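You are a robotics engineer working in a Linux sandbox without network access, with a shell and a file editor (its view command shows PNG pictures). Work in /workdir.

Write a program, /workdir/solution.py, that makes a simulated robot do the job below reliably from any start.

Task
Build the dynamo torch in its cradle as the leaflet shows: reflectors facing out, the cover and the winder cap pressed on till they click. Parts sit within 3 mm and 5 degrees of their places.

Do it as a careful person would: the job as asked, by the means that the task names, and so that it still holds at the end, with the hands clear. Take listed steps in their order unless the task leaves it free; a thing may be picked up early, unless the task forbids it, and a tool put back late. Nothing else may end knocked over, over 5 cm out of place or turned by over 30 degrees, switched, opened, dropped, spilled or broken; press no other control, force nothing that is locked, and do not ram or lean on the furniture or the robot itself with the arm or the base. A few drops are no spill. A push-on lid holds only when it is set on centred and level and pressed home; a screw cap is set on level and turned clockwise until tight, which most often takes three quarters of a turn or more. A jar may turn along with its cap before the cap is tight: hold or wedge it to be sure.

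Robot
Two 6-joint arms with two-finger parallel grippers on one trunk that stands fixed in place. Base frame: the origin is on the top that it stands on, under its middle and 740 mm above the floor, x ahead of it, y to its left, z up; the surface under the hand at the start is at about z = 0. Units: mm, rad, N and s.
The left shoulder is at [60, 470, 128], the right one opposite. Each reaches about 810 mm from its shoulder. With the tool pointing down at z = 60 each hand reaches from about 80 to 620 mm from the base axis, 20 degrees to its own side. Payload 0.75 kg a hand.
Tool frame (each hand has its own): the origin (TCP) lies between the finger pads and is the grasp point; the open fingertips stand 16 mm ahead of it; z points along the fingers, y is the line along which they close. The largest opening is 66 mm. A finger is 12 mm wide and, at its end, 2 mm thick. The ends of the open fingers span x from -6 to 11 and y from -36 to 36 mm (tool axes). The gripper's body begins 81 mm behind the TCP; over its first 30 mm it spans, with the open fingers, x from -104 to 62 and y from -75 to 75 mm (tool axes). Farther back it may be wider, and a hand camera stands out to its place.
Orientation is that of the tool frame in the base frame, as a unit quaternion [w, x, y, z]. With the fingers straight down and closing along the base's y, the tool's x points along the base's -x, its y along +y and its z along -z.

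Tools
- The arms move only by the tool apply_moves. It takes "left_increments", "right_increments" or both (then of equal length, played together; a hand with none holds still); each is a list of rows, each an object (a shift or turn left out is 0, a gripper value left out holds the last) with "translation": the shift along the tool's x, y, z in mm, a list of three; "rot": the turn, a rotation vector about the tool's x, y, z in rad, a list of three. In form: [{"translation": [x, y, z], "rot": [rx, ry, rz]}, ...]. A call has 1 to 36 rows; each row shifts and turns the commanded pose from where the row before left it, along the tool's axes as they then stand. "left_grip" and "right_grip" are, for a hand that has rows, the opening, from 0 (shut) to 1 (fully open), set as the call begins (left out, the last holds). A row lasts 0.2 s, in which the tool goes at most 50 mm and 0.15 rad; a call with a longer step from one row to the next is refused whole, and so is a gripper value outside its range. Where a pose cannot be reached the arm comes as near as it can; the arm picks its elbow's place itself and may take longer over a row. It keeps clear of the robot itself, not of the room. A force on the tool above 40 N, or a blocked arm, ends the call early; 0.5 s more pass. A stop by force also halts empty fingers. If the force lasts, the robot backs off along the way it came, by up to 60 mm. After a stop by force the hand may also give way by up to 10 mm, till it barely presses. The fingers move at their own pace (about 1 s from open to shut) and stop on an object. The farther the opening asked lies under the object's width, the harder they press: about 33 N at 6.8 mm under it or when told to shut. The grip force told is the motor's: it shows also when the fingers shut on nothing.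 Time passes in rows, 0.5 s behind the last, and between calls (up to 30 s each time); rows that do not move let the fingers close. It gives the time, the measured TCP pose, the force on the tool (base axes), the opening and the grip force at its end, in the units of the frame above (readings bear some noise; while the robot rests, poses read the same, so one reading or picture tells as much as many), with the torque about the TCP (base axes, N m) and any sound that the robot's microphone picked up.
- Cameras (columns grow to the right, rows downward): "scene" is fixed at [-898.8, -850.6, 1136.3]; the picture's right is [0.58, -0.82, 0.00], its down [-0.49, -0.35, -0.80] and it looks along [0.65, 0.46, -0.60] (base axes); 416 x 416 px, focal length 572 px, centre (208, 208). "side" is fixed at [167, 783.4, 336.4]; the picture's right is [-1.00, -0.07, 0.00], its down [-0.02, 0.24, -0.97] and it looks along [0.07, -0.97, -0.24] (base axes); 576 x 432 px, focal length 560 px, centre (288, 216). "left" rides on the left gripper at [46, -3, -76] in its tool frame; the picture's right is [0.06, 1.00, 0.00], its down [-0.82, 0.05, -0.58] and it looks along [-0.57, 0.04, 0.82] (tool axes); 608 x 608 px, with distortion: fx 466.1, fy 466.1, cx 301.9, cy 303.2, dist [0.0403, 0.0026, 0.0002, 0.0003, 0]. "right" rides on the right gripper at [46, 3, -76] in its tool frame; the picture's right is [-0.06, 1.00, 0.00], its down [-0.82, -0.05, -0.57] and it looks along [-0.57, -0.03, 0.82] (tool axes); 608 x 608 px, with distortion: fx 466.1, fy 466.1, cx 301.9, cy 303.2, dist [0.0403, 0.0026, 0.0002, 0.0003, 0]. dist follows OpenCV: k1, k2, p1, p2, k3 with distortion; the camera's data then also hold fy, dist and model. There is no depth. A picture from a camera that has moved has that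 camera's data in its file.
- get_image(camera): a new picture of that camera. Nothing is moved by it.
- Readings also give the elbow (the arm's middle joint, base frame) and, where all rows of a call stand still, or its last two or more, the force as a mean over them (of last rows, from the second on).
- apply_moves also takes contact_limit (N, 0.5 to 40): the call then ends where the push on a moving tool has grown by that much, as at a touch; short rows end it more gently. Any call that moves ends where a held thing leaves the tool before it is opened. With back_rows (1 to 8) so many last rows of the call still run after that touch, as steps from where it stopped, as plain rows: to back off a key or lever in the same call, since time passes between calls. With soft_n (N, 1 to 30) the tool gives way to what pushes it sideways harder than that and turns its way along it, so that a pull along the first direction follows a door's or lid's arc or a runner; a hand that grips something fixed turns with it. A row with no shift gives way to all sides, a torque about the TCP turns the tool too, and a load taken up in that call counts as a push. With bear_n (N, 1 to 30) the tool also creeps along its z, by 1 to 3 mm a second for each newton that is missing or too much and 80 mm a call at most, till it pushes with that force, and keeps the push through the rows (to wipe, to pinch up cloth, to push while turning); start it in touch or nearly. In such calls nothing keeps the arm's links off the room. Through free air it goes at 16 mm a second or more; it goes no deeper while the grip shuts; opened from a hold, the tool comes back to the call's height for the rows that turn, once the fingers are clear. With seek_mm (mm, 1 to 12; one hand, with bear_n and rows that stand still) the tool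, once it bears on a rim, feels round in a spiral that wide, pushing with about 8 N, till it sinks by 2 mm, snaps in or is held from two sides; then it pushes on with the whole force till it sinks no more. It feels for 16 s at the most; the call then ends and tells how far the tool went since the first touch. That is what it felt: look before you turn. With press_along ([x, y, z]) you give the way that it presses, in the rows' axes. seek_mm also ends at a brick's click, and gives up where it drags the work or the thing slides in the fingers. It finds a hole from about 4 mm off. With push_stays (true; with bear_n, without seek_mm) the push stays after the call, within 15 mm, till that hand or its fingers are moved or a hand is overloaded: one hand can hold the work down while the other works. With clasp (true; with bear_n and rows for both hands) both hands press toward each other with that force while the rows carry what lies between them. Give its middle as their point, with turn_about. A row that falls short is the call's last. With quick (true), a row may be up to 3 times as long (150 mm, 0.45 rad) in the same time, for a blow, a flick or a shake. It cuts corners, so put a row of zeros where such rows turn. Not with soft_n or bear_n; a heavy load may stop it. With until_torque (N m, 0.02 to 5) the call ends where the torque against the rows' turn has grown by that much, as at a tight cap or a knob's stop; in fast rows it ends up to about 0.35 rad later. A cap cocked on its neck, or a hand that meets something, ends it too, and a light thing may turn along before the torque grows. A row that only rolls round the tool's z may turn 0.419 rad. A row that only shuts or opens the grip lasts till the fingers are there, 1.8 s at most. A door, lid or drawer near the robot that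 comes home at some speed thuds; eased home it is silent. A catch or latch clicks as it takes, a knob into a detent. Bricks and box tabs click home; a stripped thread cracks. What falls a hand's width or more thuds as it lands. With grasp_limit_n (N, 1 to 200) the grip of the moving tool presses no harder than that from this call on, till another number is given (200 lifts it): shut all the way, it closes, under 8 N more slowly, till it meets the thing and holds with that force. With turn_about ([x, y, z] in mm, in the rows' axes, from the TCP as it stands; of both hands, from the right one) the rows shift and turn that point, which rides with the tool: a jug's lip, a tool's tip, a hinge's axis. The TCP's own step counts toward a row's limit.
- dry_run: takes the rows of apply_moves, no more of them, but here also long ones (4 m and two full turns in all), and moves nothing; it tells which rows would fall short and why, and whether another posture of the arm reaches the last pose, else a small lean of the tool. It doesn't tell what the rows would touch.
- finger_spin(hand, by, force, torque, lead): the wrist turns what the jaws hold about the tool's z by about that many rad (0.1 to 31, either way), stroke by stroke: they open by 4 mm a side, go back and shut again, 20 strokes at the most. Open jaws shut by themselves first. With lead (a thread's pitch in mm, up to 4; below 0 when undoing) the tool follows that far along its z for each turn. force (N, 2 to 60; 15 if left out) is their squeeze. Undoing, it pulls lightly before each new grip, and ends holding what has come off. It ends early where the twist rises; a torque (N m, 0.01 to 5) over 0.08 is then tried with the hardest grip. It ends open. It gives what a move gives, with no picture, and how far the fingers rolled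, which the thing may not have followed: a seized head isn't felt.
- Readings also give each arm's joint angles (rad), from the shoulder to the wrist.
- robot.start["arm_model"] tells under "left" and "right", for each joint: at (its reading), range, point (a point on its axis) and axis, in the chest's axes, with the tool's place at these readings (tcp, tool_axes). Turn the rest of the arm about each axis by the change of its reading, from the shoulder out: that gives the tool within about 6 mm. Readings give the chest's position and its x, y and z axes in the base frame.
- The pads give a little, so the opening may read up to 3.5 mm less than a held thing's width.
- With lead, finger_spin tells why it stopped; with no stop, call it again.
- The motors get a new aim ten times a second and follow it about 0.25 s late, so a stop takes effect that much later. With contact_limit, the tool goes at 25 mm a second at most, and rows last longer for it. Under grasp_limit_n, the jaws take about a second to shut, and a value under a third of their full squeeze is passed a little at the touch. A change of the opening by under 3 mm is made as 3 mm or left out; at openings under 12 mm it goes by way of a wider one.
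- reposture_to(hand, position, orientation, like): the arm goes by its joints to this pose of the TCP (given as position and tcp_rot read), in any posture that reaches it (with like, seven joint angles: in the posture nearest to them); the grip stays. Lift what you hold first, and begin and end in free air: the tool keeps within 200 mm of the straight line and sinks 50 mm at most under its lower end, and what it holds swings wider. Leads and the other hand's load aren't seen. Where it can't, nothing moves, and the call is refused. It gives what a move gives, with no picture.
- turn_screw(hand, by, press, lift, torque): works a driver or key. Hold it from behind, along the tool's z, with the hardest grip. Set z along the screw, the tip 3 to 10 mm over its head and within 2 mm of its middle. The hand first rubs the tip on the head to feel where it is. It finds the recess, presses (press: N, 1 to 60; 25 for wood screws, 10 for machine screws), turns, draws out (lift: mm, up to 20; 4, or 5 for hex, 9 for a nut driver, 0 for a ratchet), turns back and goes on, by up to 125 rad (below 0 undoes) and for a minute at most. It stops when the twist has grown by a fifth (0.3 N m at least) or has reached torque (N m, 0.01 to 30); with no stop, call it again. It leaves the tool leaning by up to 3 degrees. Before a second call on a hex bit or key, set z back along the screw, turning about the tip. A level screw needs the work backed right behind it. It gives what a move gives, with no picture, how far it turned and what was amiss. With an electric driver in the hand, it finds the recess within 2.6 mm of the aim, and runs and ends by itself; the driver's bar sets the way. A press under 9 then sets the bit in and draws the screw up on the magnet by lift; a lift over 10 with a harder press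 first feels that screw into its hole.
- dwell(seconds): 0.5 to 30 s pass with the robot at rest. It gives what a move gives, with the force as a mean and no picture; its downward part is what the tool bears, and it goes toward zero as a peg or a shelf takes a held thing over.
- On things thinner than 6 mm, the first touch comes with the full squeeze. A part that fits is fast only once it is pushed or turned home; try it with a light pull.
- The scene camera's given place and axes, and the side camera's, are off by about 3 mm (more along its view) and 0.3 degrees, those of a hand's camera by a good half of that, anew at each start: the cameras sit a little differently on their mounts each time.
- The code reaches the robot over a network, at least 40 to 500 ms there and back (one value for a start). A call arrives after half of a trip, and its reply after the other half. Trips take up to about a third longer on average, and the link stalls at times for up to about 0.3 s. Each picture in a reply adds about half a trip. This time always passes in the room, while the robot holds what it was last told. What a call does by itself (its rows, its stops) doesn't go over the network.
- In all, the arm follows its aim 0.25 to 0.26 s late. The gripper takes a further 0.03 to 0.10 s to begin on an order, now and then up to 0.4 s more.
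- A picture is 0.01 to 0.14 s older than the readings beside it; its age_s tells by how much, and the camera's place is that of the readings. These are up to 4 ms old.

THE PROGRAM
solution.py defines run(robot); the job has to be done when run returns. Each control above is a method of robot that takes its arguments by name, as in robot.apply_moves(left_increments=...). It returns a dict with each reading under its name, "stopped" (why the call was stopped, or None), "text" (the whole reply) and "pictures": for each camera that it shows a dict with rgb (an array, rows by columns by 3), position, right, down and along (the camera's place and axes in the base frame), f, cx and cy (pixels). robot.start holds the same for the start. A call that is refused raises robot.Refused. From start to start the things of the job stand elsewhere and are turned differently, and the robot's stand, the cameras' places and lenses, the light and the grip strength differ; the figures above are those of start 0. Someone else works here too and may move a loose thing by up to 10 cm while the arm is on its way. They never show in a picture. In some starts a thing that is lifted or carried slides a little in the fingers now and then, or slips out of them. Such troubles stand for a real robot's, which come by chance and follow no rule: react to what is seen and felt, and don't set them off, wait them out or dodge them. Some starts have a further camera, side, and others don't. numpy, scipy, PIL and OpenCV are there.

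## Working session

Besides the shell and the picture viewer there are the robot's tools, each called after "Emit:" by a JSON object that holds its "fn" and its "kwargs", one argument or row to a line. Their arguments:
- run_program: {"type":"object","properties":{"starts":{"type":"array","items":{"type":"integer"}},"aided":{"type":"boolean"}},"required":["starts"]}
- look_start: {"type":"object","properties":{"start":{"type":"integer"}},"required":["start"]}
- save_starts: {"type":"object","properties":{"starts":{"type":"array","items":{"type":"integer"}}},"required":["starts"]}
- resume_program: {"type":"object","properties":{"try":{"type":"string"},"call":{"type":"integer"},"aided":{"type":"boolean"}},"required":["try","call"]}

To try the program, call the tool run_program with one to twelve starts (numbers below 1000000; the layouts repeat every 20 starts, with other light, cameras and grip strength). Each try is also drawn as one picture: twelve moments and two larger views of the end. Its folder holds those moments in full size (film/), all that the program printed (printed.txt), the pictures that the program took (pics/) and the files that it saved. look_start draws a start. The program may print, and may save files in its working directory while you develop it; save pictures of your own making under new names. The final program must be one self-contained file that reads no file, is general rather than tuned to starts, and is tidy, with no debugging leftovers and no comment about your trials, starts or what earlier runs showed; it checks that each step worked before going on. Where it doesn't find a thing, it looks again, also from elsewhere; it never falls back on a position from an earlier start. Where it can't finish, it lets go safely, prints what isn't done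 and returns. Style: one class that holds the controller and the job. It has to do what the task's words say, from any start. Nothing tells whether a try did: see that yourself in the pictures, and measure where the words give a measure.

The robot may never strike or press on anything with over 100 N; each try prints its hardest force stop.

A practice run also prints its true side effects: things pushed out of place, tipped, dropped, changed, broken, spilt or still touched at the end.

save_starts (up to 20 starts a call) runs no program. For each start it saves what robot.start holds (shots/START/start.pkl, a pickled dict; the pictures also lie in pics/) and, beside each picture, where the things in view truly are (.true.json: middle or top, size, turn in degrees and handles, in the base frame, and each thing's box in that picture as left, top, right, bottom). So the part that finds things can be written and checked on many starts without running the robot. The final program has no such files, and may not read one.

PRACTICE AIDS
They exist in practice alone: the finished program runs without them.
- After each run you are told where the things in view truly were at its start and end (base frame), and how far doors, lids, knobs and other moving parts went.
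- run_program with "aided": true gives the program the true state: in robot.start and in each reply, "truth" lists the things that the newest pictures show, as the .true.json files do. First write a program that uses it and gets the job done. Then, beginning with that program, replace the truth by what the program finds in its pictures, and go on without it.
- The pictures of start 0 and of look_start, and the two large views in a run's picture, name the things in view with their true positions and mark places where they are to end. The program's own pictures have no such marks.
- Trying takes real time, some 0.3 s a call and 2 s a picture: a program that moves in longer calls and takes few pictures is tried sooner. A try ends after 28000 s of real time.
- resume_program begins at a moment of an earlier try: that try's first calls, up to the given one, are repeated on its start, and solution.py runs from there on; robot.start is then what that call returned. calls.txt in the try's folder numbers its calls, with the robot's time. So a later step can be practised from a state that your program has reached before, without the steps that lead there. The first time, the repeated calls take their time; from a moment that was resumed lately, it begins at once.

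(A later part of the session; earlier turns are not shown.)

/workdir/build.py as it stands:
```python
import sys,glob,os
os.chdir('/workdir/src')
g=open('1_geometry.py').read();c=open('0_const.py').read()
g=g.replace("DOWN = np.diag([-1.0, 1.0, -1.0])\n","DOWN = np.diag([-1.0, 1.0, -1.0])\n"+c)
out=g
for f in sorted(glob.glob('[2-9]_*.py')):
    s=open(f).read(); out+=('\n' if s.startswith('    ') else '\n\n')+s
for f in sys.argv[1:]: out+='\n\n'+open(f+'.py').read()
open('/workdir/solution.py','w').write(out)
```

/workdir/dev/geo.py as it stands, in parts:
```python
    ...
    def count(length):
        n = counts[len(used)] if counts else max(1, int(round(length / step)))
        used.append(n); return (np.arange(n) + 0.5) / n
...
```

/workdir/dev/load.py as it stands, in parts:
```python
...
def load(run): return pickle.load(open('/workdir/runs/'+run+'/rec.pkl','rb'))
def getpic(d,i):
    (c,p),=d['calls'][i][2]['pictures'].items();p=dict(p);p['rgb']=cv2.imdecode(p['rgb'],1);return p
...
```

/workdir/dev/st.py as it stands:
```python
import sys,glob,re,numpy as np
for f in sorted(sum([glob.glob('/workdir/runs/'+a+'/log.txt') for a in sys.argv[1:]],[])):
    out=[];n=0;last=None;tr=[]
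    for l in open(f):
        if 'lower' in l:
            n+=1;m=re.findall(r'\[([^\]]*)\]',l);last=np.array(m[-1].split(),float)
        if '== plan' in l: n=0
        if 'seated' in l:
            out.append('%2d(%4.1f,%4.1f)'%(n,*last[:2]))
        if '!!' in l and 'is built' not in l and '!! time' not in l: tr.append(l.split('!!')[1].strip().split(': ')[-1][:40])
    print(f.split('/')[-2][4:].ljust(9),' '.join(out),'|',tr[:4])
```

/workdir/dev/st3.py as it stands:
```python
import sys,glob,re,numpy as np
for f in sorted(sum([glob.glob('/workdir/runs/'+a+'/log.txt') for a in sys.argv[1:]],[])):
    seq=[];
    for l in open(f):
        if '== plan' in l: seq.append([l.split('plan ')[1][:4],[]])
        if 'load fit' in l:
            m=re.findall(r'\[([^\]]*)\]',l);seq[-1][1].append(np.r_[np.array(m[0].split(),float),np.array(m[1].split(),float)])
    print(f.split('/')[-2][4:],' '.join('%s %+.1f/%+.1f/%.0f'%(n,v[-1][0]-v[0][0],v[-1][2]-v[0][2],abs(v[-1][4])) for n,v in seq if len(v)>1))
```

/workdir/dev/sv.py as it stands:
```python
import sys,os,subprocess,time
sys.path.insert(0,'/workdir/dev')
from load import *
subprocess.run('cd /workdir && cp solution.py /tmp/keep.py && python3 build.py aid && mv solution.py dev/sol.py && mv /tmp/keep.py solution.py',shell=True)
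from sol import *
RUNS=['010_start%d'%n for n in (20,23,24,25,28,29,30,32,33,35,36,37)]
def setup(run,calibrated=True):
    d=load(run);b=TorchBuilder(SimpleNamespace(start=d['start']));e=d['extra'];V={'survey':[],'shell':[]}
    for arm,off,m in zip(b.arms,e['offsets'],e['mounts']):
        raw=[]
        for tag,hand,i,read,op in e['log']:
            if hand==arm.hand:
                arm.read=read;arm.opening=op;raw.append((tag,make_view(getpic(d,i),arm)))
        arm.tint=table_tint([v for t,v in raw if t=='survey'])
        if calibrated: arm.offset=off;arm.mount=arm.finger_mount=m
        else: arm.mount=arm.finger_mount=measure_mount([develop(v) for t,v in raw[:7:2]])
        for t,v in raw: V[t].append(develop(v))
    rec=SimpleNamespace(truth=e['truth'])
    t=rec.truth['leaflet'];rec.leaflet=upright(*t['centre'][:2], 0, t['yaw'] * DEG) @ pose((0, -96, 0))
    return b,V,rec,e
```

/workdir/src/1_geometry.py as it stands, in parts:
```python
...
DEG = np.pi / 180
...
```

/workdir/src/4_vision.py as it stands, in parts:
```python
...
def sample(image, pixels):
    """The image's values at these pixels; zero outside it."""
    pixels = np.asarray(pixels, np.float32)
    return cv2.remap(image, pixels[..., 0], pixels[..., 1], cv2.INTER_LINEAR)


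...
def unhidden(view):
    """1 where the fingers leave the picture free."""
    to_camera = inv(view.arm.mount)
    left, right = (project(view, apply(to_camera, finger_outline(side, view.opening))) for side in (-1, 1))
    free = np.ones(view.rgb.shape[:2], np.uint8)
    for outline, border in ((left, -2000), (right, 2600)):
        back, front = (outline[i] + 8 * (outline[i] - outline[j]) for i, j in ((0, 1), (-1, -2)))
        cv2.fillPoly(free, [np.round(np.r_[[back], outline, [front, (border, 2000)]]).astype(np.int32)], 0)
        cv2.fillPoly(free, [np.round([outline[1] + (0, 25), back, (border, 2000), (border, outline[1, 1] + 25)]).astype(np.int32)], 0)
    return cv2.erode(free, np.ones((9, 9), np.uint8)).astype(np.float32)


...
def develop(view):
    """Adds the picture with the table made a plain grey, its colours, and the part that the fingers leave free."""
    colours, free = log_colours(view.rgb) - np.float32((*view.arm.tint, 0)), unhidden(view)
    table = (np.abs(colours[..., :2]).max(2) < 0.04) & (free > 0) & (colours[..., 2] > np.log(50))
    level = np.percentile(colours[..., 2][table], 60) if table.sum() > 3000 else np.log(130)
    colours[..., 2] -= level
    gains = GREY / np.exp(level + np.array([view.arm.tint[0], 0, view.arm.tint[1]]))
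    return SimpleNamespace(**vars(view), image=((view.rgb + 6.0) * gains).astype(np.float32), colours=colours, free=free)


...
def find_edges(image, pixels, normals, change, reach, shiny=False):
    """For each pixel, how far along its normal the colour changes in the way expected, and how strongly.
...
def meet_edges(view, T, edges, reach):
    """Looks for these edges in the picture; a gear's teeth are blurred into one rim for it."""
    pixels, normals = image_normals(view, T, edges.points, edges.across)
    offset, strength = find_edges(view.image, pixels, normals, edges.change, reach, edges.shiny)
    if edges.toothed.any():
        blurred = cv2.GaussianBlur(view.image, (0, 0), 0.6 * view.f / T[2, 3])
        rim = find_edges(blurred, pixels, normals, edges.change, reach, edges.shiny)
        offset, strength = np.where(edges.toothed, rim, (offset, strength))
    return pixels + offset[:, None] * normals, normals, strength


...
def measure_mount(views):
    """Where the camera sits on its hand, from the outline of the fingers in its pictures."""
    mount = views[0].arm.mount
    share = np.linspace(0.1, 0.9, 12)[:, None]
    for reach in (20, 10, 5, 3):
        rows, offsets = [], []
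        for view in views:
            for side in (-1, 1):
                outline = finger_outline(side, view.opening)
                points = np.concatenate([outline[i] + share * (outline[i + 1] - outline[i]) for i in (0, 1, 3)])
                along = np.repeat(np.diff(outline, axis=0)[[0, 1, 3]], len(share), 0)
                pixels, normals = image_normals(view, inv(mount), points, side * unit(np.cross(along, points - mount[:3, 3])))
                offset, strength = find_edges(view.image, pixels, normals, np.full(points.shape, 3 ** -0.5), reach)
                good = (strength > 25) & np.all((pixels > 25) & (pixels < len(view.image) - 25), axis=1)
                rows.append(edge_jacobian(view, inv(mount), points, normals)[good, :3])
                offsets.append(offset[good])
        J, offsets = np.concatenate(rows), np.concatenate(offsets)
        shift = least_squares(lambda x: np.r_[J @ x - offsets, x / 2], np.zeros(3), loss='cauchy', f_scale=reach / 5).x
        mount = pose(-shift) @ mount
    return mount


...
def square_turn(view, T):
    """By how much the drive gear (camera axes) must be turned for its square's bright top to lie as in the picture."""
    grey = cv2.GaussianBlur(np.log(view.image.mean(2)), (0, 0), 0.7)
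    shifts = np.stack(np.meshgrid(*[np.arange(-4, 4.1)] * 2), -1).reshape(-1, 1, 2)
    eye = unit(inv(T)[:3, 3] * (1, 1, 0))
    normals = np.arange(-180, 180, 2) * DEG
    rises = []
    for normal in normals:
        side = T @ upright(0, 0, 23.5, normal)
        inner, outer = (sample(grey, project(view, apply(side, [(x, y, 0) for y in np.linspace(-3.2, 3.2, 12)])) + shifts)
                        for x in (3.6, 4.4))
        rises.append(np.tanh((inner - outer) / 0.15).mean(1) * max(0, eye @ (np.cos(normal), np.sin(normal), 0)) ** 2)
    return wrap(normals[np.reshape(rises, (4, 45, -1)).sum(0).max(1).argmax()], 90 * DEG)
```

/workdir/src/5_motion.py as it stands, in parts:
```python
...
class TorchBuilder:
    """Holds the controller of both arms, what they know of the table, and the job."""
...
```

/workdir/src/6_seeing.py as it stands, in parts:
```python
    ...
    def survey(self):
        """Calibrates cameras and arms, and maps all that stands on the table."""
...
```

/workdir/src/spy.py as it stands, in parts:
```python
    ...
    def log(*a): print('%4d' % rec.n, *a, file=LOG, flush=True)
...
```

```bash
cd /workdir; python3 dev/st.py '022_*' | cut -c1-130; python3 dev/st3.py '022_*'; grep -B7 -A14 'no good hold' runs/022_start112/log.txt | cut -c1-160
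```

```text
start1     1( 0.8,-0.2)  1( 0.3,-1.1)  1(-1.1,-0.4)  1(-0.4,-0.6)  1(-0.3, 0.2)  1( 0.2, 0.2)  1(-0.5, 0.8)  1(-0.4,-0.1) | []
start102   1( 0.8, 1.0)  1(-0.3,-0.1)  1(-1.0,-0.3)  1(-0.2, 0.4)  2( 0.6,-0.3)  1( 0.1,-0.3)  1(-0.5, 0.2)  1(-0.4, 0.0) | []
start106   1(-0.1, 0.4)  1(-0.8,-0.7)  1(-0.5,-0.7)  1( 0.0,-0.4)  1(-0.9, 0.8)  1( 0.2, 0.4)  1(-0.3, 0.7)  1(-0.8, 0.4) | []
start109   1( 0.4, 0.4)  1(-1.2,-0.8)  1(-1.3,-1.1)  1(-0.1,-0.3)  1(-0.3, 0.1)  1(-0.2, 1.2)  1( 0.0, 0.8)  1( 0.1, 0.7) | []
start111   1( 1.1, 0.3)  1(-0.4,-0.1)  1( 0.0, 0.0)  1(-0.3, 0.2)  1(-0.3, 0.4)  1(-0.4, 0.1)  1(-0.2,-0.1)  1(-0.9, 0.6) | []
start112   1( 0.4, 0.1)  1(-1.6, 0.3)  1(-0.2, 0.2)  1(-1.3, 0.3)  1(-0.6, 0.5)  1( 0.3,-0.1)  1(-0.7,-0.0)  1( 0.1,-0.3) | ['the 
start114   1( 0.1, 0.2)  1(-0.8, 0.1)  1(-0.1,-0.6)  1(-0.7, 0.5)  1(-0.6, 0.4)  1( 0.7, 0.4)  1( 0.8, 0.1)  1(-1.2, 0.1) | ['the 
start1 refl +0.2/-0.7/1 cell -0.0/-0.7/0 dyna +0.3/-0.8/2 smal +0.2/-0.3/1 driv +0.0/-0.0/0 cove +0.9/+0.0/0 wind +0.7/-0.9/1 wind +0.4/-0.7/0
start102 refl +0.4/-0.4/0 cell +0.4/-1.4/0 dyna +0.1/-0.8/2 smal +0.3/+0.4/1 driv +0.3/+2.5/2 cove +0.5/+3.5/0 wind -0.1/-0.1/0 wind +0.5/-0.8/0 wind +0.3/-0.5/0
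start106 refl -0.0/+0.1/0 refl +0.4/-1.0/0 cell +0.8/+1.5/4 dyna +0.0/-0.2/2 smal +0.3/-0.3/1 driv +0.1/+0.1/0 cove +0.3/-0.4/0 wind +0.3/-0.5/0 wind +0.1/-0.1/0
start109 refl +0.3/-0.7/0 cell +0.6/+2.0/2 dyna +0.1/-1.1/1 smal +0.1/-0.4/1 driv +0.0/-0.3/2 cove +0.1/+3.9/0 wind +0.1/-0.1/0 wind -0.3/-0.9/2 wind +0.3/-0.7/0
start111 refl +0.4/-1.1/0 cell -0.1/-0.6/0 dyna -0.2/+0.2/1 smal +0.2/-0.8/0 driv +0.1/-0.2/1 cove +0.9/+4.9/0 wind +0.4/+0.5/0 wind +0.2/-0.6/0
start112 refl +0.9/+2.4/0 cell -0.1/-0.6/1 dyna +0.3/-0.6/1 smal +0.0/+0.2/1 driv +0.0/-0.1/1 cove +0.0/+5.8/0 cove +0.1/-0.2/0 wind +0.6/-0.7/3 wind +0.2/-0.4/1
start114 refl +0.1/+0.0/0 cell -0.2/-0.5/0 dyna +0.3/-1.1/1 smal +0.1/-0.4/0 driv +0.0/+0.2/13 driv +0.0/-0.8/1 cove -0.2/+0.2/0 cove -0.0/-0.3/0 wind +0.0/+0.0/0 wind +0.3/-0.5/0 wind +0.4/-0.9/0
 217    lower [0. 0.] from [ 0.29  0.37 12.53] to [-1.32  0.34  2.45] 
 218    load fit 0.45 n 33 [ 2.52  0.01 21.64] [-0.02  1.37  0.  ] open 10.2
 225    seated small gear fit 0.65 n 88 [-0.59  0.44  1.68  0.77  0.66  0.1 ] T [216.0, 86.0, 36.0] y113.0 t0 True
 230 locate drive gear True suits 0.97 fit 0.70 n 172 [-0.37 -2.38 -0.02 24.  ] [158.61 -64.91  -0.02] 24 T [163.0, -65.0, 15.0] y129.0 t0
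 230 == plan drive gear left gap 18 hold 0 lean 0 
 235 locate drive gear True suits 0.96 fit 0.74 n 174 [-0.87  2.51 -0.08 14.  ] [156.79 -62.97  -0.09] 38 T [163.0, -65.0, 15.0] y129.0 t0
 238 locate drive gear True suits 0.98 fit 0.69 n 163 [-0.02 -0.2  -0.1   2.  ] [156.89 -63.13  -0.19] 40 T [163.0, -65.0, 15.0] y129.0 t0
 246 !! Setback: the fingers have no good hold of the drive gear.
 251 locate drive gear True suits 0.96 fit 0.80 n 202 [ -0.07  -3.     0.19 -18.  ] [158.77 -65.47  -0.01] 22 T [163.0, -65.0, 15.0] y119.0 t0
 251 == plan drive gear left gap 18 hold 0 lean 0 
 256 locate drive gear True suits 0.96 fit 0.79 n 184 [-0.8   2.49 -0.16  6.  ] [157.09 -63.47  -0.17] 28 T [163.0, -65.0, 15.0] y119.0 t0
 260 locate drive gear True suits 0.97 fit 0.73 n 169 [ 0.08  0.1  -0.09  2.  ] [157.12 -63.34  -0.26] 30 T [163.0, -65.0, 15.0] y119.0 t0
 269    load fit 0.51 n 59 [ 2.37  0.22 30.41] [-0.01  0.82 -0.08] open 6.9
 272    load fit 0.50 n 58 [ 2.39  0.22 30.35] [-0.01  0.86 -0.11] open 6.9
 272    seat fit 0.66 n 260 [ 0.04  0.56 -0.01]
 281    lower [0. 0.] from [ 0.51 -0.51 11.52] to [-0.61  0.46 -1.54] 
 282    load fit 0.44 n 51 [ 2.4   0.18 30.27] [-0.02  0.75 -0.13] open 6.9
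 289    seated drive gear fit 0.67 n 149 [ 0.02  0.45 -0.49  0.53  0.08  0.58] T [219.0, 57.0, 52.0] y-173.0 t0 True
 294 locate cover True suits 0.93 fit 0.86 n 219 [-1.29 -0.23  0.75  3.01] [ 325.77 -231.42    0.75] 78 T [330.0, -233.0, 13.0] y78.0 t0
 294 == plan cover right gap 18 hold 0 lean 0 [120. -80.]
 297 locate cover True suits 0.98 fit 0.88 n 139 [-0.5  -0.25  0.38  0.  ] [ 325.91 -231.96    1.13] 78 T [330.0, -233.0, 13.0] y78.0 t0
 299 locate cover True suits 0.95 fit 0.85 n 133 [-0.1   0.2  -0.08  0.03] [ 325.69 -232.02    1.06] 78 T [330.0, -233.0, 13.0] y78.0 t0
```

Emit:
{"fn": "run_program", "kwargs": {
  "starts": [3160,17441,28902,40523,55564,61785,77306,83227,99948,123409,234570,345691],
  "aided": true
}}

```text
start 3160: the program ran to its end; ended at 821 s after 485 calls; force stops 0; side effects: none; picture: runs/023_start3160/film.png
truly, at the start (base frame, mm): reflector block middle [156.0, -56.0, 13.0], turned 57.0 degrees; cell pack middle [148.0, 153.0, 11.0], turned -131.0 degrees; dynamo middle [217.0, 82.0, 9.0], turned -51.0 degrees; small gear middle [369.0, -18.0, 7.0], turned -53.0 degrees; drive gear middle [343.0, -113.0, 15.0], turned -167.0 degrees; torch winder middle [60.0, -270.0, 13.0], turned 55.0 degrees; torch cover middle [279.0, -331.0, 13.0], turned -87.0 degrees; winder cap middle [158.0, 12.0, 6.0], turned 164.0 degrees; torch shell middle [256.0, -50.0, 29.0], turned -103.0 degrees; leaflet middle [533.0, -12.0, 133.0], turned -108.0 degrees; parts bin middle [421.0, -641.0, 63.0], turned -13.0 degrees
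truly, at the end (base frame, mm): reflector block middle [268.0, 2.0, 29.0], turned -102.0 degrees; cell pack middle [263.0, -21.0, 27.0], turned -103.0 degrees; dynamo middle [258.0, -45.0, 25.0], turned -64.0 degrees; small gear middle [253.0, -65.0, 36.0], turned 178.0 degrees; drive gear middle [247.0, -92.0, 52.0], turned -14.0 degrees; torch winder middle [253.0, -69.0, 62.0], turned -103.0 degrees; torch cover middle [256.0, -51.0, 35.0], turned -102.0 degrees; winder cap middle [247.0, -92.0, 67.0], turned 61.0 degrees; parts bin middle [421.0, -641.0, 63.0], turned -13.0 degrees; insulating tape middle [657.0, 413.0, 10.0], turned -103.0 degrees; torch shell middle [256.0, -51.0, 29.0], turned -103.0 degrees
The torch is built.
time 820.9 485 fitted 8

start 17441: the program ran to its end; ended at 799 s after 367 calls; force stops 0; side effects: none; picture: runs/023_start17441/film.png
truly, at the start (base frame, mm): reflector block middle [82.0, 170.0, 13.0], turned -68.0 degrees; cell pack middle [208.0, 191.0, 11.0], turned -88.0 degrees; dynamo middle [369.0, 338.0, 9.0], turned -174.0 degrees; small gear middle [296.0, 204.0, 7.0], turned 115.0 degrees; drive gear middle [215.0, -138.0, 15.0], turned -3.0 degrees; torch winder middle [119.0, -107.0, 13.0], turned -139.0 degrees; torch cover middle [225.0, -244.0, 13.0], turned -168.0 degrees; winder cap middle [143.0, -51.0, 6.0], turned -34.0 degrees; leaflet middle [520.0, 37.0, 133.0], turned -92.0 degrees; torch shell middle [234.0, 38.0, 29.0], turned -91.0 degrees; insulating tape middle [531.0, 574.0, 10.0], turned -91.0 degrees
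truly, at the end (base frame, mm): reflector block middle [234.0, 93.0, 29.0], turned -91.0 degrees; cell pack middle [235.0, 69.0, 27.0], turned -91.0 degrees; dynamo middle [234.0, 45.0, 25.0], turned -79.0 degrees; small gear middle [234.0, 24.0, 36.0], turned -156.0 degrees; drive gear middle [234.0, -4.0, 52.0], turned -91.0 degrees; torch winder middle [235.0, 20.0, 62.0], turned -91.0 degrees; torch cover middle [234.0, 39.0, 35.0], turned -91.0 degrees; winder cap middle [234.0, -4.0, 67.0], turned -125.0 degrees; parts bin middle [515.0, -506.0, 63.0], turned -1.0 degrees; insulating tape middle [531.0, 574.0, 10.0], turned -91.0 degrees
The torch is built.
time 799.2 367 fitted 8

start 28902: the program ran to its end; ended at 795 s after 399 calls; force stops 0; side effects: none; picture: runs/023_start28902/film.png
truly, at the start (base frame, mm): reflector block middle [224.0, 212.0, 13.0], turned -57.0 degrees; cell pack middle [320.0, 118.0, 11.0], turned -96.0 degrees; dynamo middle [212.0, 269.0, 9.0], turned 170.0 degrees; small gear middle [50.0, 81.0, 7.0], turned -25.0 degrees; drive gear middle [280.0, -115.0, 15.0], turned -143.0 degrees; torch winder middle [17.0, -314.0, 13.0], turned -49.0 degrees; torch cover middle [396.0, -210.0, 13.0], turned -151.0 degrees; winder cap middle [143.0, -61.0, 6.0], turned -8.0 degrees; leaflet middle [469.0, 90.0, 133.0], turned -96.0 degrees; torch shell middle [208.0, 56.0, 29.0], turned -93.0 degrees
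truly, at the end (base frame, mm): reflector block middle [211.0, 110.0, 29.0], turned -93.0 degrees; cell pack middle [210.0, 87.0, 27.0], turned -93.0 degrees; dynamo middle [209.0, 62.0, 25.0], turned -104.0 degrees; small gear middle [208.0, 41.0, 36.0], turned 3.0 degrees; drive gear middle [206.0, 13.0, 52.0], turned 87.0 degrees; torch winder middle [208.0, 37.0, 62.0], turned -93.0 degrees; torch cover middle [208.0, 56.0, 35.0], turned -93.0 degrees; winder cap middle [206.0, 13.0, 67.0], turned 76.0 degrees; parts bin middle [469.0, -499.0, 63.0], turned -3.0 degrees; insulating tape middle [526.0, 580.0, 10.0], turned -93.0 degrees; leaflet middle [469.0, 90.0, 133.0], turned -96.0 degrees; torch shell middle [208.0, 56.0, 29.0], turned -93.0 degrees
Setback: the winder cap is not where it was.
The torch is built.
time 794.4 399 fitted 8

start 40523: the program ran to its end; ended at 682 s after 379 calls; force stops 0; side effects: none; picture: runs/023_start40523/film.png
truly, at the start (base frame, mm): reflector block middle [402.0, 59.0, 13.0], turned -18.0 degrees; cell pack middle [255.0, 375.0, 11.0], turned -139.0 degrees; dynamo middle [237.0, 320.0, 9.0], turned -154.0 degrees; small gear middle [402.0, 122.0, 7.0], turned 109.0 degrees; drive gear middle [143.0, -65.0, 15.0], turned 46.0 degrees; torch winder middle [314.0, -163.0, 13.0], turned 79.0 degrees; torch cover middle [143.0, 59.0, 13.0], turned 51.0 degrees; winder cap middle [174.0, 216.0, 6.0], turned 75.0 degrees; torch shell middle [285.0, 77.0, 29.0], turned -94.0 degrees; leaflet middle [568.0, 167.0, 133.0], turned -95.0 degrees
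truly, at the end (base frame, mm): reflector block middle [289.0, 131.0, 29.0], turned -94.0 degrees; cell pack middle [288.0, 108.0, 27.0], turned -94.0 degrees; dynamo middle [286.0, 84.0, 25.0], turned -67.0 degrees; small gear middle [284.0, 63.0, 36.0], turned 164.0 degrees; drive gear middle [282.0, 35.0, 52.0], turned -95.0 degrees; torch winder middle [284.0, 59.0, 62.0], turned -95.0 degrees; torch cover middle [285.0, 77.0, 35.0], turned -95.0 degrees; winder cap middle [282.0, 35.0, 67.0], turned 161.0 degrees; parts bin middle [533.0, -484.0, 63.0], turned -4.0 degrees; leaflet middle [568.0, 167.0, 133.0], turned -95.0 degrees; insulating tape middle [615.0, 593.0, 10.0], turned -94.0 degrees; torch shell middle [285.0, 77.0, 29.0], turned -94.0 degrees
Setback: the drive gear is not where it was.
The torch is built.
time 682.2 379 fitted 8

start 55564: the simulator could not run this start; take another

start 61785: the program did not end by itself; ended at 135 s after 79 calls; force stops 0; side effects: none; picture: runs/023_start61785/film.png
truly, at the start (base frame, mm): reflector block middle [287.0, 344.0, 13.0], turned 123.0 degrees; cell pack middle [351.0, 244.0, 11.0], turned -130.0 degrees; dynamo middle [470.0, 77.0, 9.0], turned 50.0 degrees; small gear middle [192.0, 91.0, 7.0], turned -104.0 degrees; drive gear middle [459.0, 170.0, 15.0], turned -97.0 degrees; torch winder middle [492.0, -86.0, 13.0], turned -127.0 degrees; torch cover middle [495.0, -268.0, 13.0], turned 165.0 degrees; winder cap middle [392.0, -73.0, 6.0], turned 174.0 degrees; torch shell middle [360.0, 63.0, 29.0], turned -80.0 degrees; leaflet middle [636.0, 160.0, 133.0], turned -78.0 degrees
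truly, at the end (base frame, mm): reflector block middle [287.0, 344.0, 13.0], turned 123.0 degrees; cell pack middle [351.0, 244.0, 11.0], turned -130.0 degrees; dynamo middle [470.0, 77.0, 9.0], turned 50.0 degrees; small gear middle [192.0, 91.0, 7.0], turned -104.0 degrees; drive gear middle [459.0, 170.0, 15.0], turned -97.0 degrees; torch winder middle [492.0, -86.0, 13.0], turned -127.0 degrees; torch cover middle [495.0, -268.0, 13.0], turned 165.0 degrees; winder cap middle [392.0, -73.0, 6.0], turned 174.0 degrees; torch shell middle [360.0, 63.0, 29.0], turned -80.0 degrees; leaflet middle [636.0, 160.0, 133.0], turned -78.0 degrees

start 77306: the program ran to its end; ended at 743 s after 393 calls; force stops 0; side effects: none; picture: runs/023_start77306/film.png
truly, at the start (base frame, mm): reflector block middle [407.0, -14.0, 13.0], turned -167.0 degrees; cell pack middle [158.0, 126.0, 11.0], turned -136.0 degrees; dynamo middle [401.0, 65.0, 9.0], turned 150.0 degrees; small gear middle [440.0, 219.0, 7.0], turned 70.0 degrees; drive gear middle [187.0, -119.0, 15.0], turned -123.0 degrees; torch winder middle [51.0, -162.0, 13.0], turned -107.0 degrees; torch cover middle [293.0, -225.0, 13.0], turned -144.0 degrees; winder cap middle [109.0, -100.0, 6.0], turned -133.0 degrees; torch shell middle [295.0, 29.0, 29.0], turned -95.0 degrees; leaflet middle [560.0, -62.0, 133.0], turned -93.0 degrees; parts bin middle [536.0, -535.0, 63.0], turned -5.0 degrees
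truly, at the end (base frame, mm): reflector block middle [300.0, 83.0, 29.0], turned -95.0 degrees; cell pack middle [298.0, 60.0, 27.0], turned -95.0 degrees; dynamo middle [296.0, 35.0, 25.0], turned -154.0 degrees; small gear middle [294.0, 14.0, 36.0], turned 154.0 degrees; drive gear middle [291.0, -13.0, 52.0], turned 175.0 degrees; torch winder middle [294.0, 11.0, 62.0], turned -95.0 degrees; torch cover middle [295.0, 29.0, 35.0], turned -95.0 degrees; winder cap middle [291.0, -13.0, 67.0], turned 132.0 degrees; parts bin middle [536.0, -535.0, 63.0], turned -5.0 degrees; insulating tape middle [632.0, 541.0, 10.0], turned -95.0 degrees
The torch is built.
time 743.3 393 fitted 8

start 83227: the program ran to its end; ended at 865 s after 367 calls; force stops 0; side effects: none; picture: runs/023_start83227/film.png
truly, at the start (base frame, mm): reflector block middle [347.0, 214.0, 13.0], turned 8.0 degrees; cell pack middle [76.0, 95.0, 11.0], turned -35.0 degrees; dynamo middle [276.0, 190.0, 9.0], turned 148.0 degrees; small gear middle [99.0, -4.0, 7.0], turned 42.0 degrees; drive gear middle [347.0, 9.0, 15.0], turned 109.0 degrees; torch winder middle [366.0, -306.0, 13.0], turned -59.0 degrees; torch cover middle [29.0, -154.0, 13.0], turned -26.0 degrees; winder cap middle [272.0, -144.0, 6.0], turned -79.0 degrees; leaflet middle [494.0, 25.0, 133.0], turned -92.0 degrees; torch shell middle [216.0, 0.0, 29.0], turned -92.0 degrees; insulating tape middle [522.0, 531.0, 10.0], turned -92.0 degrees
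truly, at the end (base frame, mm): reflector block middle [217.0, 54.0, 29.0], turned -91.0 degrees; cell pack middle [217.0, 31.0, 27.0], turned 88.0 degrees; dynamo middle [216.0, 6.0, 25.0], turned -124.0 degrees; small gear middle [216.0, -15.0, 36.0], turned -50.0 degrees; drive gear middle [215.0, -43.0, 52.0], turned -92.0 degrees; torch winder middle [215.0, -19.0, 62.0], turned -92.0 degrees; torch cover middle [216.0, 0.0, 35.0], turned -92.0 degrees; winder cap middle [215.0, -43.0, 67.0], turned -169.0 degrees; parts bin middle [489.0, -549.0, 63.0], turned -2.0 degrees; insulating tape middle [522.0, 531.0, 10.0], turned -92.0 degrees
Setback: the reflector block is not where it was.
The torch is built.
time 865.0 367 fitted 8

start 99948: the simulator could not run this start; take another

start 123409: the program ran to its end; ended at 723 s after 386 calls; force stops 0; side effects: none; picture: runs/023_start123409/film.png
truly, at the start (base frame, mm): reflector block middle [129.0, 96.0, 13.0], turned 4.0 degrees; cell pack middle [229.0, 365.0, 11.0], turned -52.0 degrees; dynamo middle [352.0, 311.0, 9.0], turned 72.0 degrees; small gear middle [433.0, 325.0, 7.0], turned 12.0 degrees; drive gear middle [145.0, -159.0, 15.0], turned -66.0 degrees; torch winder middle [220.0, 83.0, 13.0], turned 82.0 degrees; torch cover middle [462.0, -277.0, 13.0], turned 20.0 degrees; winder cap middle [365.0, -164.0, 6.0], turned -172.0 degrees; torch shell middle [348.0, 14.0, 29.0], turned -84.0 degrees; leaflet middle [533.0, 38.0, 133.0], turned -82.0 degrees
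truly, at the end (base frame, mm): reflector block middle [344.0, 66.0, 29.0], turned -84.0 degrees; cell pack middle [345.0, 43.0, 27.0], turned -84.0 degrees; dynamo middle [348.0, 19.0, 25.0], turned 169.0 degrees; small gear middle [350.0, -2.0, 36.0], turned 47.0 degrees; drive gear middle [352.0, -29.0, 52.0], turned -174.0 degrees; torch winder middle [350.0, -6.0, 62.0], turned -85.0 degrees; torch cover middle [348.0, 13.0, 35.0], turned -84.0 degrees; winder cap middle [352.0, -29.0, 67.0], turned 103.0 degrees; insulating tape middle [582.0, 580.0, 10.0], turned -84.0 degrees; parts bin middle [691.0, -494.0, 63.0], turned 6.0 degrees
The torch is built.
time 723.0 386 fitted 8

start 234570: the program ran to its end; ended at 870 s after 498 calls; force stops 0; side effects: none; picture: runs/023_start234570/film.png
truly, at the start (base frame, mm): reflector block middle [480.0, 44.0, 13.0], turned -47.0 degrees; cell pack middle [198.0, 119.0, 11.0], turned -102.0 degrees; dynamo middle [493.0, -45.0, 9.0], turned -133.0 degrees; small gear middle [304.0, 429.0, 7.0], turned 27.0 degrees; drive gear middle [151.0, -142.0, 15.0], turned -37.0 degrees; torch winder middle [438.0, -232.0, 13.0], turned 79.0 degrees; torch cover middle [338.0, -139.0, 13.0], turned 120.0 degrees; winder cap middle [218.0, 63.0, 6.0], turned 35.0 degrees; torch shell middle [368.0, 70.0, 29.0], turned -93.0 degrees; leaflet middle [644.0, 68.0, 133.0], turned -89.0 degrees; parts bin middle [627.0, -486.0, 63.0], turned -3.0 degrees
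truly, at the end (base frame, mm): reflector block middle [372.0, 123.0, 29.0], turned -93.0 degrees; cell pack middle [370.0, 100.0, 27.0], turned -93.0 degrees; dynamo middle [369.0, 76.0, 25.0], turned -45.0 degrees; small gear middle [367.0, 54.0, 36.0], turned 112.0 degrees; drive gear middle [366.0, 26.0, 52.0], turned 86.0 degrees; torch winder middle [368.0, 50.0, 62.0], turned -93.0 degrees; torch cover middle [369.0, 70.0, 35.0], turned -94.0 degrees; winder cap middle [366.0, 26.0, 67.0], turned 121.0 degrees; parts bin middle [627.0, -486.0, 63.0], turned -3.0 degrees; torch shell middle [369.0, 70.0, 29.0], turned -93.0 degrees
The torch is built.
time 870.4 498 fitted 8

start 345691: the simulator could not run this start; take another
```

```bash
cd /workdir; ls -la runs/023_start61785 runs/023_start55564 2>&1| head -30; cat runs/023_start61785/printed.txt; cat runs/023_start61785/log.txt; tail -4 runs/023_start61785/calls.txt; head -12 runs/020_start125/log.txt | cut -c1-120; sed -n 76,86p runs/020_start125/calls.txt
```

```text
runs/023_start55564:
total 104
drwxr-xr-x  4 agent agent  4096 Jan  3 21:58 .
drwxr-xr-x 95 agent agent  4096 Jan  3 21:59 ..
drwxr-xr-x  2 agent agent  4096 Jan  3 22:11 .link
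-rw-r--r--  1 agent agent   334 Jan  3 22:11 log.txt
drwxr-xr-x  2 agent agent  4096 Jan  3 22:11 pics
-rw-r--r--  1 agent agent     0 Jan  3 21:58 printed.txt
-rw-r--r--  1 agent agent 85146 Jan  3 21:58 solution.py

runs/023_start61785:
total 1064
drwxr-xr-x  4 agent agent   4096 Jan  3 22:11 .
drwxr-xr-x 95 agent agent   4096 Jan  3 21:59 ..
-rw-r--r--  1 agent agent   1717 Jan  1  1970 calls.txt
drwxr-xr-x  2 agent agent   4096 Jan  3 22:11 film
-rw-r--r--  1 agent agent 976548 Jan  1  1970 film.png
-rw-r--r--  1 agent agent    128 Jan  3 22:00 log.txt
drwxr-xr-x  2 agent agent   4096 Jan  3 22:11 pics
-rw-r--r--  1 agent agent      0 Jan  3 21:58 printed.txt
-rw-r--r--  1 agent agent  85146 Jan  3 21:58 solution.py
  46 find shell 14 [365.93  58.29] -75 T [360.0, 63.0, 29.0] y-80.0 t0
  61 learn right 6 [ 0.49  0.1  -0.3   1.88 -2.69 -0.37]
76 125.3 s reposture_to
77 133.2 s apply_moves
78 135.2 s apply_moves
79 135.3 s get_image
  46 find shell 14 [367.32  58.5 ] -75 T [360.0, 63.0, 29.0] y-80.0 t0
  61 learn right 6 [ 0.52  0.34 -0.77  2.06 -2.33 -0.62]
  79 learn left 7 [-1.34 -0.19  0.38  0.31  1.26 -1.4 ]
  79 find cover 24 [ 507.01 -258.96] 165 T [495.0, -268.0, 13.0] y165.0 t0
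  79 find winder 24 [486.76 -97.48] -120 T [492.0, -86.0, 13.0] y-127.0 t0
  79 find reflector block 24 [282.43 349.8 ] 120 T [287.0, 344.0, 13.0] y123.0 t0
  79 find drive gear 24 [460.73 181.02] 60 T [459.0, 170.0, 15.0] y-97.0 t0
  79 find cell pack 24 [349.93 251.22] 45 T [351.0, 244.0, 11.0] y-130.0 t0
  79 find small gear 24 [194.18  94.94] 0 T [192.0, 91.0, 7.0] y-104.0 t0
  79 find dynamo 24 [472.87  87.16] 0 T [470.0, 77.0, 9.0] y50.0 t0
  79 find winder cap 24 [396.74 -65.53] 0 T [392.0, -73.0, 6.0] y174.0 t0
  82 locate reflector block True suits 0.90 fit 0.92 n 209 [ 0.2  -0.    0.19  4.27] [282.33 349.98   0.19] 124 T [287.0
76 114.8 s reposture_to
77 122.6 s apply_moves
78 124.4 s apply_moves
79 124.5 s get_image
80 137.3 s reposture_to
81 143.3 s apply_moves
82 143.4 s get_image
83 144.5 s reposture_to
84 146.2 s apply_moves
85 146.2 s get_image
86 147.6 s apply_moves
```

```bash
cd /workdir; cat > dev/mem.py <<'E'
from sv import *
import resource
d=load(sys.argv[1]);base=resource.getrusage(0).ru_maxrss
class R:
    start=d['start'];Refused=KeyError;i=0
    def __getattr__(s,n):
        def f(**k):
            while d['calls'][s.i][0]!=n: s.i+=1
            r=dict(d['calls'][s.i][2])
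            if n=='get_image': r['pictures']={k['camera']:getpic(d,s.i)}
            s.i+=1;return r
        return f
b=TorchBuilder(R());t=time.process_time();b.survey()
print('MB base %d peak %d cpu %.1f'%(base/1024,resource.getrusage(0).ru_maxrss/1024,time.process_time()-t))
print([ (p.name[:5],T[:2,3].round(1).tolist()) for p,T in b.places.items()], b.leaflet[:2,3], b.arms[0].offset/DEG, b.clutter.n)
E
(cd dev; python3 mem.py 020_start125)
cat > dev/ed.py <<'E'
def sub(f,a,b,n=1):
    f='/workdir/src/'+f;s=open(f).read(); assert s.count(a)>=1,(f,a)
    if n: assert s.count(a)==n,(f,a,s.count(a))
    open(f,'w').write(s.replace(a,b))
E
cd dev; python3 - <<'E'
from ed import *
V='4_vision.py'
sub(V,'return cv2.remap(image, pixels','return cv2.remap(np.asarray(image, np.float32), pixels')
sub(V,'return cv2.erode(free, np.ones((9, 9), np.uint8)).astype(np.float32)','return cv2.erode(free, np.ones((9, 9), np.uint8))')
sub(V,'"""Adds the picture with the table made a plain grey, its colours, and the part that the fingers leave free."""','"""Adds its colours against the table\'s, the gains that make the table grey, and the part that the fingers leave free."""')
sub(V,'''image=((view.rgb + 6.0) * gains).astype(np.float32), colours=colours, free=free)
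''','''colours=np.float16(colours), gains=np.float32(gains), free=free)


def balanced(view):
    """The picture with the table made a plain grey."""
    return (view.rgb + np.float32(6)) * view.gains
''')
sub(V,'''    offset, strength = find_edges(view.image, pixels, normals, edges.change''','''    image = balanced(view)
    offset, strength = find_edges(image, pixels, normals, edges.change''')
sub(V,'cv2.GaussianBlur(view.image, (0, 0), 0.6','cv2.GaussianBlur(image, (0, 0), 0.6')
sub(V,'find_edges(view.image, pixels, normals, np.full','find_edges(balanced(view), pixels, normals, np.full')
sub(V,'len(view.image)','len(view.rgb)')
sub(V,'np.log(view.image.mean(2))','np.log(balanced(view).mean(2))')
E
python3 mem.py 020_start125; cd ..; python3 build.py rec spy
```

```text
MB base 154 peak 561 cpu 26.1
[('shell', [362.3, 69.7]), ('cover', [507.0, -259.0]), ('winde', [486.8, -97.5]), ('refle', [282.4, 349.8]), ('drive', [460.7, 181.0]), ('cell ', [349.9, 251.2]), ('small', [194.2, 94.9]), ('dynam', [472.9, 87.2]), ('winde', [396.7, -65.5])] [545.43 150.9 ] [-1.34 -0.19  0.38  0.31  1.26 -1.4 ] 855
MB base 154 peak 386 cpu 25.5
[('shell', [362.3, 69.7]), ('cover', [507.0, -259.0]), ('winde', [486.8, -97.5]), ('refle', [282.4, 349.8]), ('drive', [460.7, 181.0]), ('cell ', [349.9, 251.2]), ('small', [194.2, 94.9]), ('dynam', [472.9, 87.2]), ('winde', [396.7, -65.5])] [545.43 150.84] [-1.34 -0.19  0.38  0.31  1.26 -1.4 ] 855
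```

Emit:
{"fn": "run_program", "kwargs": {
  "starts": [61785,55564,99948,345691,456712,567833,678954,789075],
  "aided": true
}}

```text
start 61785: the program ran to its end; ended at 655 s after 488 calls; force stops 0; side effects: none; picture: runs/024_start61785/film.png
truly, at the start (base frame, mm): reflector block middle [287.0, 344.0, 13.0], turned 123.0 degrees; cell pack middle [351.0, 244.0, 11.0], turned -130.0 degrees; dynamo middle [470.0, 77.0, 9.0], turned 50.0 degrees; small gear middle [192.0, 91.0, 7.0], turned -104.0 degrees; drive gear middle [459.0, 170.0, 15.0], turned -97.0 degrees; torch winder middle [492.0, -86.0, 13.0], turned -127.0 degrees; torch cover middle [495.0, -268.0, 13.0], turned 165.0 degrees; winder cap middle [392.0, -73.0, 6.0], turned 174.0 degrees; torch shell middle [360.0, 63.0, 29.0], turned -80.0 degrees; leaflet middle [636.0, 160.0, 133.0], turned -78.0 degrees
truly, at the end (base frame, mm): reflector block middle [351.0, 115.0, 29.0], turned -80.0 degrees; cell pack middle [355.0, 93.0, 27.0], turned -80.0 degrees; dynamo middle [359.0, 69.0, 25.0], turned 150.0 degrees; small gear middle [362.0, 48.0, 36.0], turned -5.0 degrees; drive gear middle [368.0, 20.0, 52.0], turned 10.0 degrees; torch winder middle [364.0, 44.0, 62.0], turned -80.0 degrees; torch cover middle [360.0, 62.0, 35.0], turned -80.0 degrees; winder cap middle [368.0, 20.0, 67.0], turned -145.0 degrees; insulating tape middle [553.0, 644.0, 10.0], turned -80.0 degrees; torch shell middle [360.0, 62.0, 29.0], turned -80.0 degrees
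The torch is built.
time 654.5 488 fitted 8

start 55564: the program ran to its end; ended at 651 s after 499 calls; force stops 0; side effects: none; picture: runs/024_start55564/film.png
truly, at the start (base frame, mm): reflector block middle [448.0, -88.0, 13.0], turned -79.0 degrees; cell pack middle [427.0, -10.0, 11.0], turned 11.0 degrees; dynamo middle [119.0, 85.0, 9.0], turned 120.0 degrees; small gear middle [215.0, 115.0, 7.0], turned -91.0 degrees; drive gear middle [396.0, 117.0, 15.0], turned -66.0 degrees; torch winder middle [214.0, -298.0, 13.0], turned -172.0 degrees; torch cover middle [518.0, -296.0, 13.0], turned 2.0 degrees; winder cap middle [467.0, -14.0, 6.0], turned -62.0 degrees; torch shell middle [353.0, -42.0, 29.0], turned -93.0 degrees; leaflet middle [627.0, -9.0, 133.0], turned -96.0 degrees
truly, at the end (base frame, mm): reflector block middle [356.0, 12.0, 29.0], turned -93.0 degrees; cell pack middle [354.0, -11.0, 27.0], turned 87.0 degrees; dynamo middle [353.0, -35.0, 25.0], turned 29.0 degrees; small gear middle [352.0, -56.0, 36.0], turned 174.0 degrees; drive gear middle [351.0, -85.0, 52.0], turned 87.0 degrees; torch winder middle [353.0, -61.0, 62.0], turned -92.0 degrees; torch cover middle [353.0, -42.0, 35.0], turned -93.0 degrees; winder cap middle [351.0, -85.0, 67.0], turned 145.0 degrees; parts bin middle [617.0, -595.0, 63.0], turned -3.0 degrees
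The torch is built.
time 651.1 499 fitted 8

start 99948: the program ran to its end; ended at 741 s after 565 calls; force stops 1, the hardest at 40 N; side effects: dt cover is still touched; picture: runs/024_start99948/film.png
truly, at the start (base frame, mm): reflector block middle [147.0, -56.0, 13.0], turned -161.0 degrees; cell pack middle [342.0, 193.0, 11.0], turned 179.0 degrees; dynamo middle [117.0, 230.0, 9.0], turned -149.0 degrees; small gear middle [361.0, 128.0, 7.0], turned -77.0 degrees; drive gear middle [122.0, 29.0, 15.0], turned -75.0 degrees; torch winder middle [371.0, 53.0, 13.0], turned -85.0 degrees; torch cover middle [240.0, -228.0, 13.0], turned -154.0 degrees; winder cap middle [231.0, 237.0, 6.0], turned -69.0 degrees; leaflet middle [533.0, 7.0, 133.0], turned -78.0 degrees; torch shell middle [256.0, 89.0, 29.0], turned -82.0 degrees; parts bin middle [616.0, -407.0, 63.0], turned 8.0 degrees
truly, at the end (base frame, mm): reflector block middle [250.0, 143.0, 29.0], turned -83.0 degrees; cell pack middle [252.0, 121.0, 27.0], turned 98.0 degrees; dynamo middle [256.0, 96.0, 25.0], turned -36.0 degrees; small gear middle [258.0, 75.0, 36.0], turned -71.0 degrees; drive gear middle [262.0, 47.0, 52.0], turned 9.0 degrees; torch winder middle [371.0, 53.0, 13.0], turned -85.0 degrees; torch cover middle [99.0, 261.0, 13.0], turned 0.0 degrees; winder cap middle [231.0, 237.0, 6.0], turned -69.0 degrees; torch shell middle [256.0, 90.0, 29.0], turned -82.0 degrees; parts bin middle [616.0, -407.0, 63.0], turned 8.0 degrees
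Setback: the cover does not get down to the table.
Setback: the cover does not get down to the table.
Setback: the cover does not get down to the table.
Setback: the cover does not get down to the table.
   STOPPED 303 apply_moves stopped in row 6 (right hand): the held thing left the tool; the commanded pose is now the measured one
Setback: the right arm was stopped: the cover is not in the fingers.
Setback: the cover does not go into its place.
Setback: the cover does not get down to the table.
Setback: the cover does not get down to the table.
Setback: the cover does not get down to the table.
Setback: the cover does not get down to the table.
Setback: the cover does not get down to the table.
   STOPPED 565 apply_moves stopped in row 1 (left hand): the force on the tool passed its limit at 40 N (the readings are from after the stop); the commanded pose is now the measured one
Setback: the left arm was stopped: stopped in row 1 (left hand): the force on the tool passed its limit at 40 N (the readings are from after the stop); the commanded pose is now the measured one.
Not fitted: cover, winder, winder cap.
time 740.8 565 fitted 5

start 345691: the program ran to its end; ended at 537 s after 360 calls; force stops 0; side effects: none; picture: runs/024_start345691/film.png
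truly, at the start (base frame, mm): reflector block middle [289.0, 165.0, 13.0], turned -40.0 degrees; cell pack middle [186.0, 214.0, 11.0], turned -86.0 degrees; dynamo middle [237.0, -5.0, 9.0], turned -97.0 degrees; small gear middle [138.0, 100.0, 7.0], turned -60.0 degrees; drive gear middle [201.0, -134.0, 15.0], turned 77.0 degrees; torch winder middle [165.0, -283.0, 13.0], turned -116.0 degrees; torch cover middle [394.0, -300.0, 13.0], turned 137.0 degrees; winder cap middle [219.0, -269.0, 6.0], turned -112.0 degrees; torch shell middle [316.0, -59.0, 29.0], turned -95.0 degrees; leaflet middle [557.0, 31.0, 133.0], turned -81.0 degrees
truly, at the end (base frame, mm): reflector block middle [321.0, -5.0, 29.0], turned -96.0 degrees; cell pack middle [319.0, -28.0, 27.0], turned -95.0 degrees; dynamo middle [316.0, -52.0, 25.0], turned 168.0 degrees; small gear middle [314.0, -73.0, 36.0], turned -158.0 degrees; drive gear middle [312.0, -101.0, 52.0], turned -5.0 degrees; torch winder middle [314.0, -77.0, 62.0], turned -95.0 degrees; torch cover middle [315.0, -58.0, 35.0], turned -95.0 degrees; winder cap middle [312.0, -101.0, 67.0], turned 152.0 degrees; parts bin middle [553.0, -624.0, 63.0], turned -5.0 degrees; torch shell middle [315.0, -58.0, 29.0], turned -95.0 degrees
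The torch is built.
time 537.1 360 fitted 8

start 456712: the program ran to its end; ended at 622 s after 401 calls; force stops 0; side effects: none; picture: runs/024_start456712/film.png
truly, at the start (base frame, mm): reflector block middle [256.0, 235.0, 13.0], turned -3.0 degrees; cell pack middle [61.0, 168.0, 11.0], turned -140.0 degrees; dynamo middle [334.0, 191.0, 9.0], turned 10.0 degrees; small gear middle [295.0, 414.0, 7.0], turned 40.0 degrees; drive gear middle [163.0, -65.0, 15.0], turned 129.0 degrees; torch winder middle [68.0, -252.0, 13.0], turned -139.0 degrees; torch cover middle [330.0, -233.0, 13.0], turned 78.0 degrees; winder cap middle [201.0, -156.0, 6.0], turned 23.0 degrees; leaflet middle [471.0, 259.0, 133.0], turned -86.0 degrees; torch shell middle [214.0, 100.0, 29.0], turned -83.0 degrees; parts bin middle [568.0, -400.0, 63.0], turned 7.0 degrees
truly, at the end (base frame, mm): reflector block middle [207.0, 153.0, 29.0], turned -83.0 degrees; cell pack middle [210.0, 130.0, 27.0], turned -83.0 degrees; dynamo middle [214.0, 106.0, 25.0], turned 17.0 degrees; small gear middle [216.0, 85.0, 36.0], turned 76.0 degrees; drive gear middle [220.0, 57.0, 52.0], turned -172.0 degrees; torch winder middle [217.0, 81.0, 62.0], turned -83.0 degrees; torch cover middle [214.0, 100.0, 35.0], turned -83.0 degrees; winder cap middle [220.0, 57.0, 67.0], turned -60.0 degrees; leaflet middle [471.0, 259.0, 133.0], turned -86.0 degrees; parts bin middle [568.0, -400.0, 63.0], turned 7.0 degrees; insulating tape middle [436.0, 672.0, 10.0], turned -83.0 degrees; torch shell middle [214.0, 100.0, 29.0], turned -83.0 degrees
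The torch is built.
time 622.1 401 fitted 8

start 567833: the program ran to its end; ended at 575 s after 390 calls; force stops 0; side effects: none; picture: runs/024_start567833/film.png
truly, at the start (base frame, mm): reflector block middle [171.0, 377.0, 13.0], turned 6.0 degrees; cell pack middle [126.0, 98.0, 11.0], turned 154.0 degrees; dynamo middle [-3.0, 168.0, 9.0], turned -162.0 degrees; small gear middle [149.0, 22.0, 7.0], turned -45.0 degrees; drive gear middle [341.0, 15.0, 15.0], turned -9.0 degrees; torch winder middle [118.0, -89.0, 13.0], turned -168.0 degrees; torch cover middle [314.0, -212.0, 13.0], turned -110.0 degrees; winder cap middle [308.0, 116.0, 6.0], turned -127.0 degrees; torch shell middle [251.0, -12.0, 29.0], turned -79.0 degrees; leaflet middle [530.0, 23.0, 133.0], turned -77.0 degrees
truly, at the end (base frame, mm): reflector block middle [241.0, 41.0, 29.0], turned -79.0 degrees; cell pack middle [245.0, 19.0, 27.0], turned 101.0 degrees; dynamo middle [250.0, -6.0, 25.0], turned -62.0 degrees; small gear middle [254.0, -26.0, 36.0], turned -124.0 degrees; drive gear middle [259.0, -53.0, 52.0], turned -79.0 degrees; torch winder middle [254.0, -30.0, 62.0], turned -79.0 degrees; torch cover middle [251.0, -11.0, 35.0], turned -79.0 degrees; winder cap middle [259.0, -53.0, 67.0], turned -56.0 degrees; insulating tape middle [433.0, 574.0, 10.0], turned -79.0 degrees; parts bin middle [639.0, -487.0, 63.0], turned 11.0 degrees
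The torch is built.
time 575.3 390 fitted 8

start 678954: the program ran to its end; ended at 652 s after 444 calls; force stops 0; side effects: none; picture: runs/024_start678954/film.png
truly, at the start (base frame, mm): reflector block middle [205.0, 141.0, 13.0], turned 132.0 degrees; cell pack middle [316.0, 344.0, 11.0], turned -40.0 degrees; dynamo middle [442.0, 244.0, 9.0], turned 83.0 degrees; small gear middle [405.0, 330.0, 7.0], turned 114.0 degrees; drive gear middle [446.0, 29.0, 15.0], turned -48.0 degrees; torch winder middle [112.0, -7.0, 13.0], turned -115.0 degrees; torch cover middle [369.0, -226.0, 13.0], turned -121.0 degrees; winder cap middle [207.0, 260.0, 6.0], turned 64.0 degrees; torch shell middle [348.0, 128.0, 29.0], turned -83.0 degrees; leaflet middle [587.0, 259.0, 133.0], turned -81.0 degrees
truly, at the end (base frame, mm): reflector block middle [342.0, 182.0, 29.0], turned -82.0 degrees; cell pack middle [345.0, 159.0, 27.0], turned -82.0 degrees; dynamo middle [348.0, 135.0, 25.0], turned 93.0 degrees; small gear middle [351.0, 114.0, 36.0], turned 151.0 degrees; drive gear middle [355.0, 85.0, 52.0], turned 98.0 degrees; torch winder middle [351.0, 109.0, 62.0], turned -82.0 degrees; torch cover middle [349.0, 128.0, 35.0], turned -83.0 degrees; winder cap middle [355.0, 85.0, 67.0], turned 162.0 degrees; leaflet middle [587.0, 259.0, 133.0], turned -81.0 degrees; torch shell middle [349.0, 128.0, 29.0], turned -83.0 degrees; insulating tape middle [566.0, 701.0, 10.0], turned -83.0 degrees
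The torch is built.
time 652.1 444 fitted 8

start 789075: the program ran to its end; ended at 526 s after 397 calls; force stops 0; side effects: none; picture: runs/024_start789075/film.png
truly, at the start (base frame, mm): reflector block middle [370.0, -183.0, 13.0], turned 49.0 degrees; cell pack middle [326.0, 123.0, 11.0], turned 154.0 degrees; dynamo middle [207.0, -6.0, 9.0], turned -148.0 degrees; small gear middle [130.0, -96.0, 7.0], turned 25.0 degrees; drive gear middle [330.0, -241.0, 15.0], turned 166.0 degrees; torch winder middle [276.0, -324.0, 13.0], turned 52.0 degrees; torch cover middle [152.0, -226.0, 13.0], turned 95.0 degrees; winder cap middle [421.0, -203.0, 6.0], turned -98.0 degrees; insulating tape middle [660.0, 323.0, 10.0], turned -101.0 degrees; torch shell middle [274.0, -153.0, 29.0], turned -101.0 degrees; leaflet middle [563.0, -183.0, 133.0], turned -99.0 degrees
truly, at the end (base frame, mm): reflector block middle [284.0, -100.0, 29.0], turned -101.0 degrees; cell pack middle [279.0, -122.0, 27.0], turned -101.0 degrees; dynamo middle [274.0, -147.0, 25.0], turned 112.0 degrees; small gear middle [271.0, -167.0, 36.0], turned -77.0 degrees; drive gear middle [265.0, -195.0, 52.0], turned -101.0 degrees; torch winder middle [270.0, -172.0, 62.0], turned -102.0 degrees; torch cover middle [274.0, -153.0, 35.0], turned -101.0 degrees; winder cap middle [265.0, -195.0, 67.0], turned 12.0 degrees; torch shell middle [274.0, -153.0, 29.0], turned -101.0 degrees; parts bin middle [458.0, -738.0, 63.0], turned -11.0 degrees; leaflet middle [563.0, -183.0, 133.0], turned -99.0 degrees; insulating tape middle [660.0, 323.0, 10.0], turned -101.0 degrees
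Setback: the reflector block is not where it was.
The torch is built.
time 526.0 397 fitted 8
```

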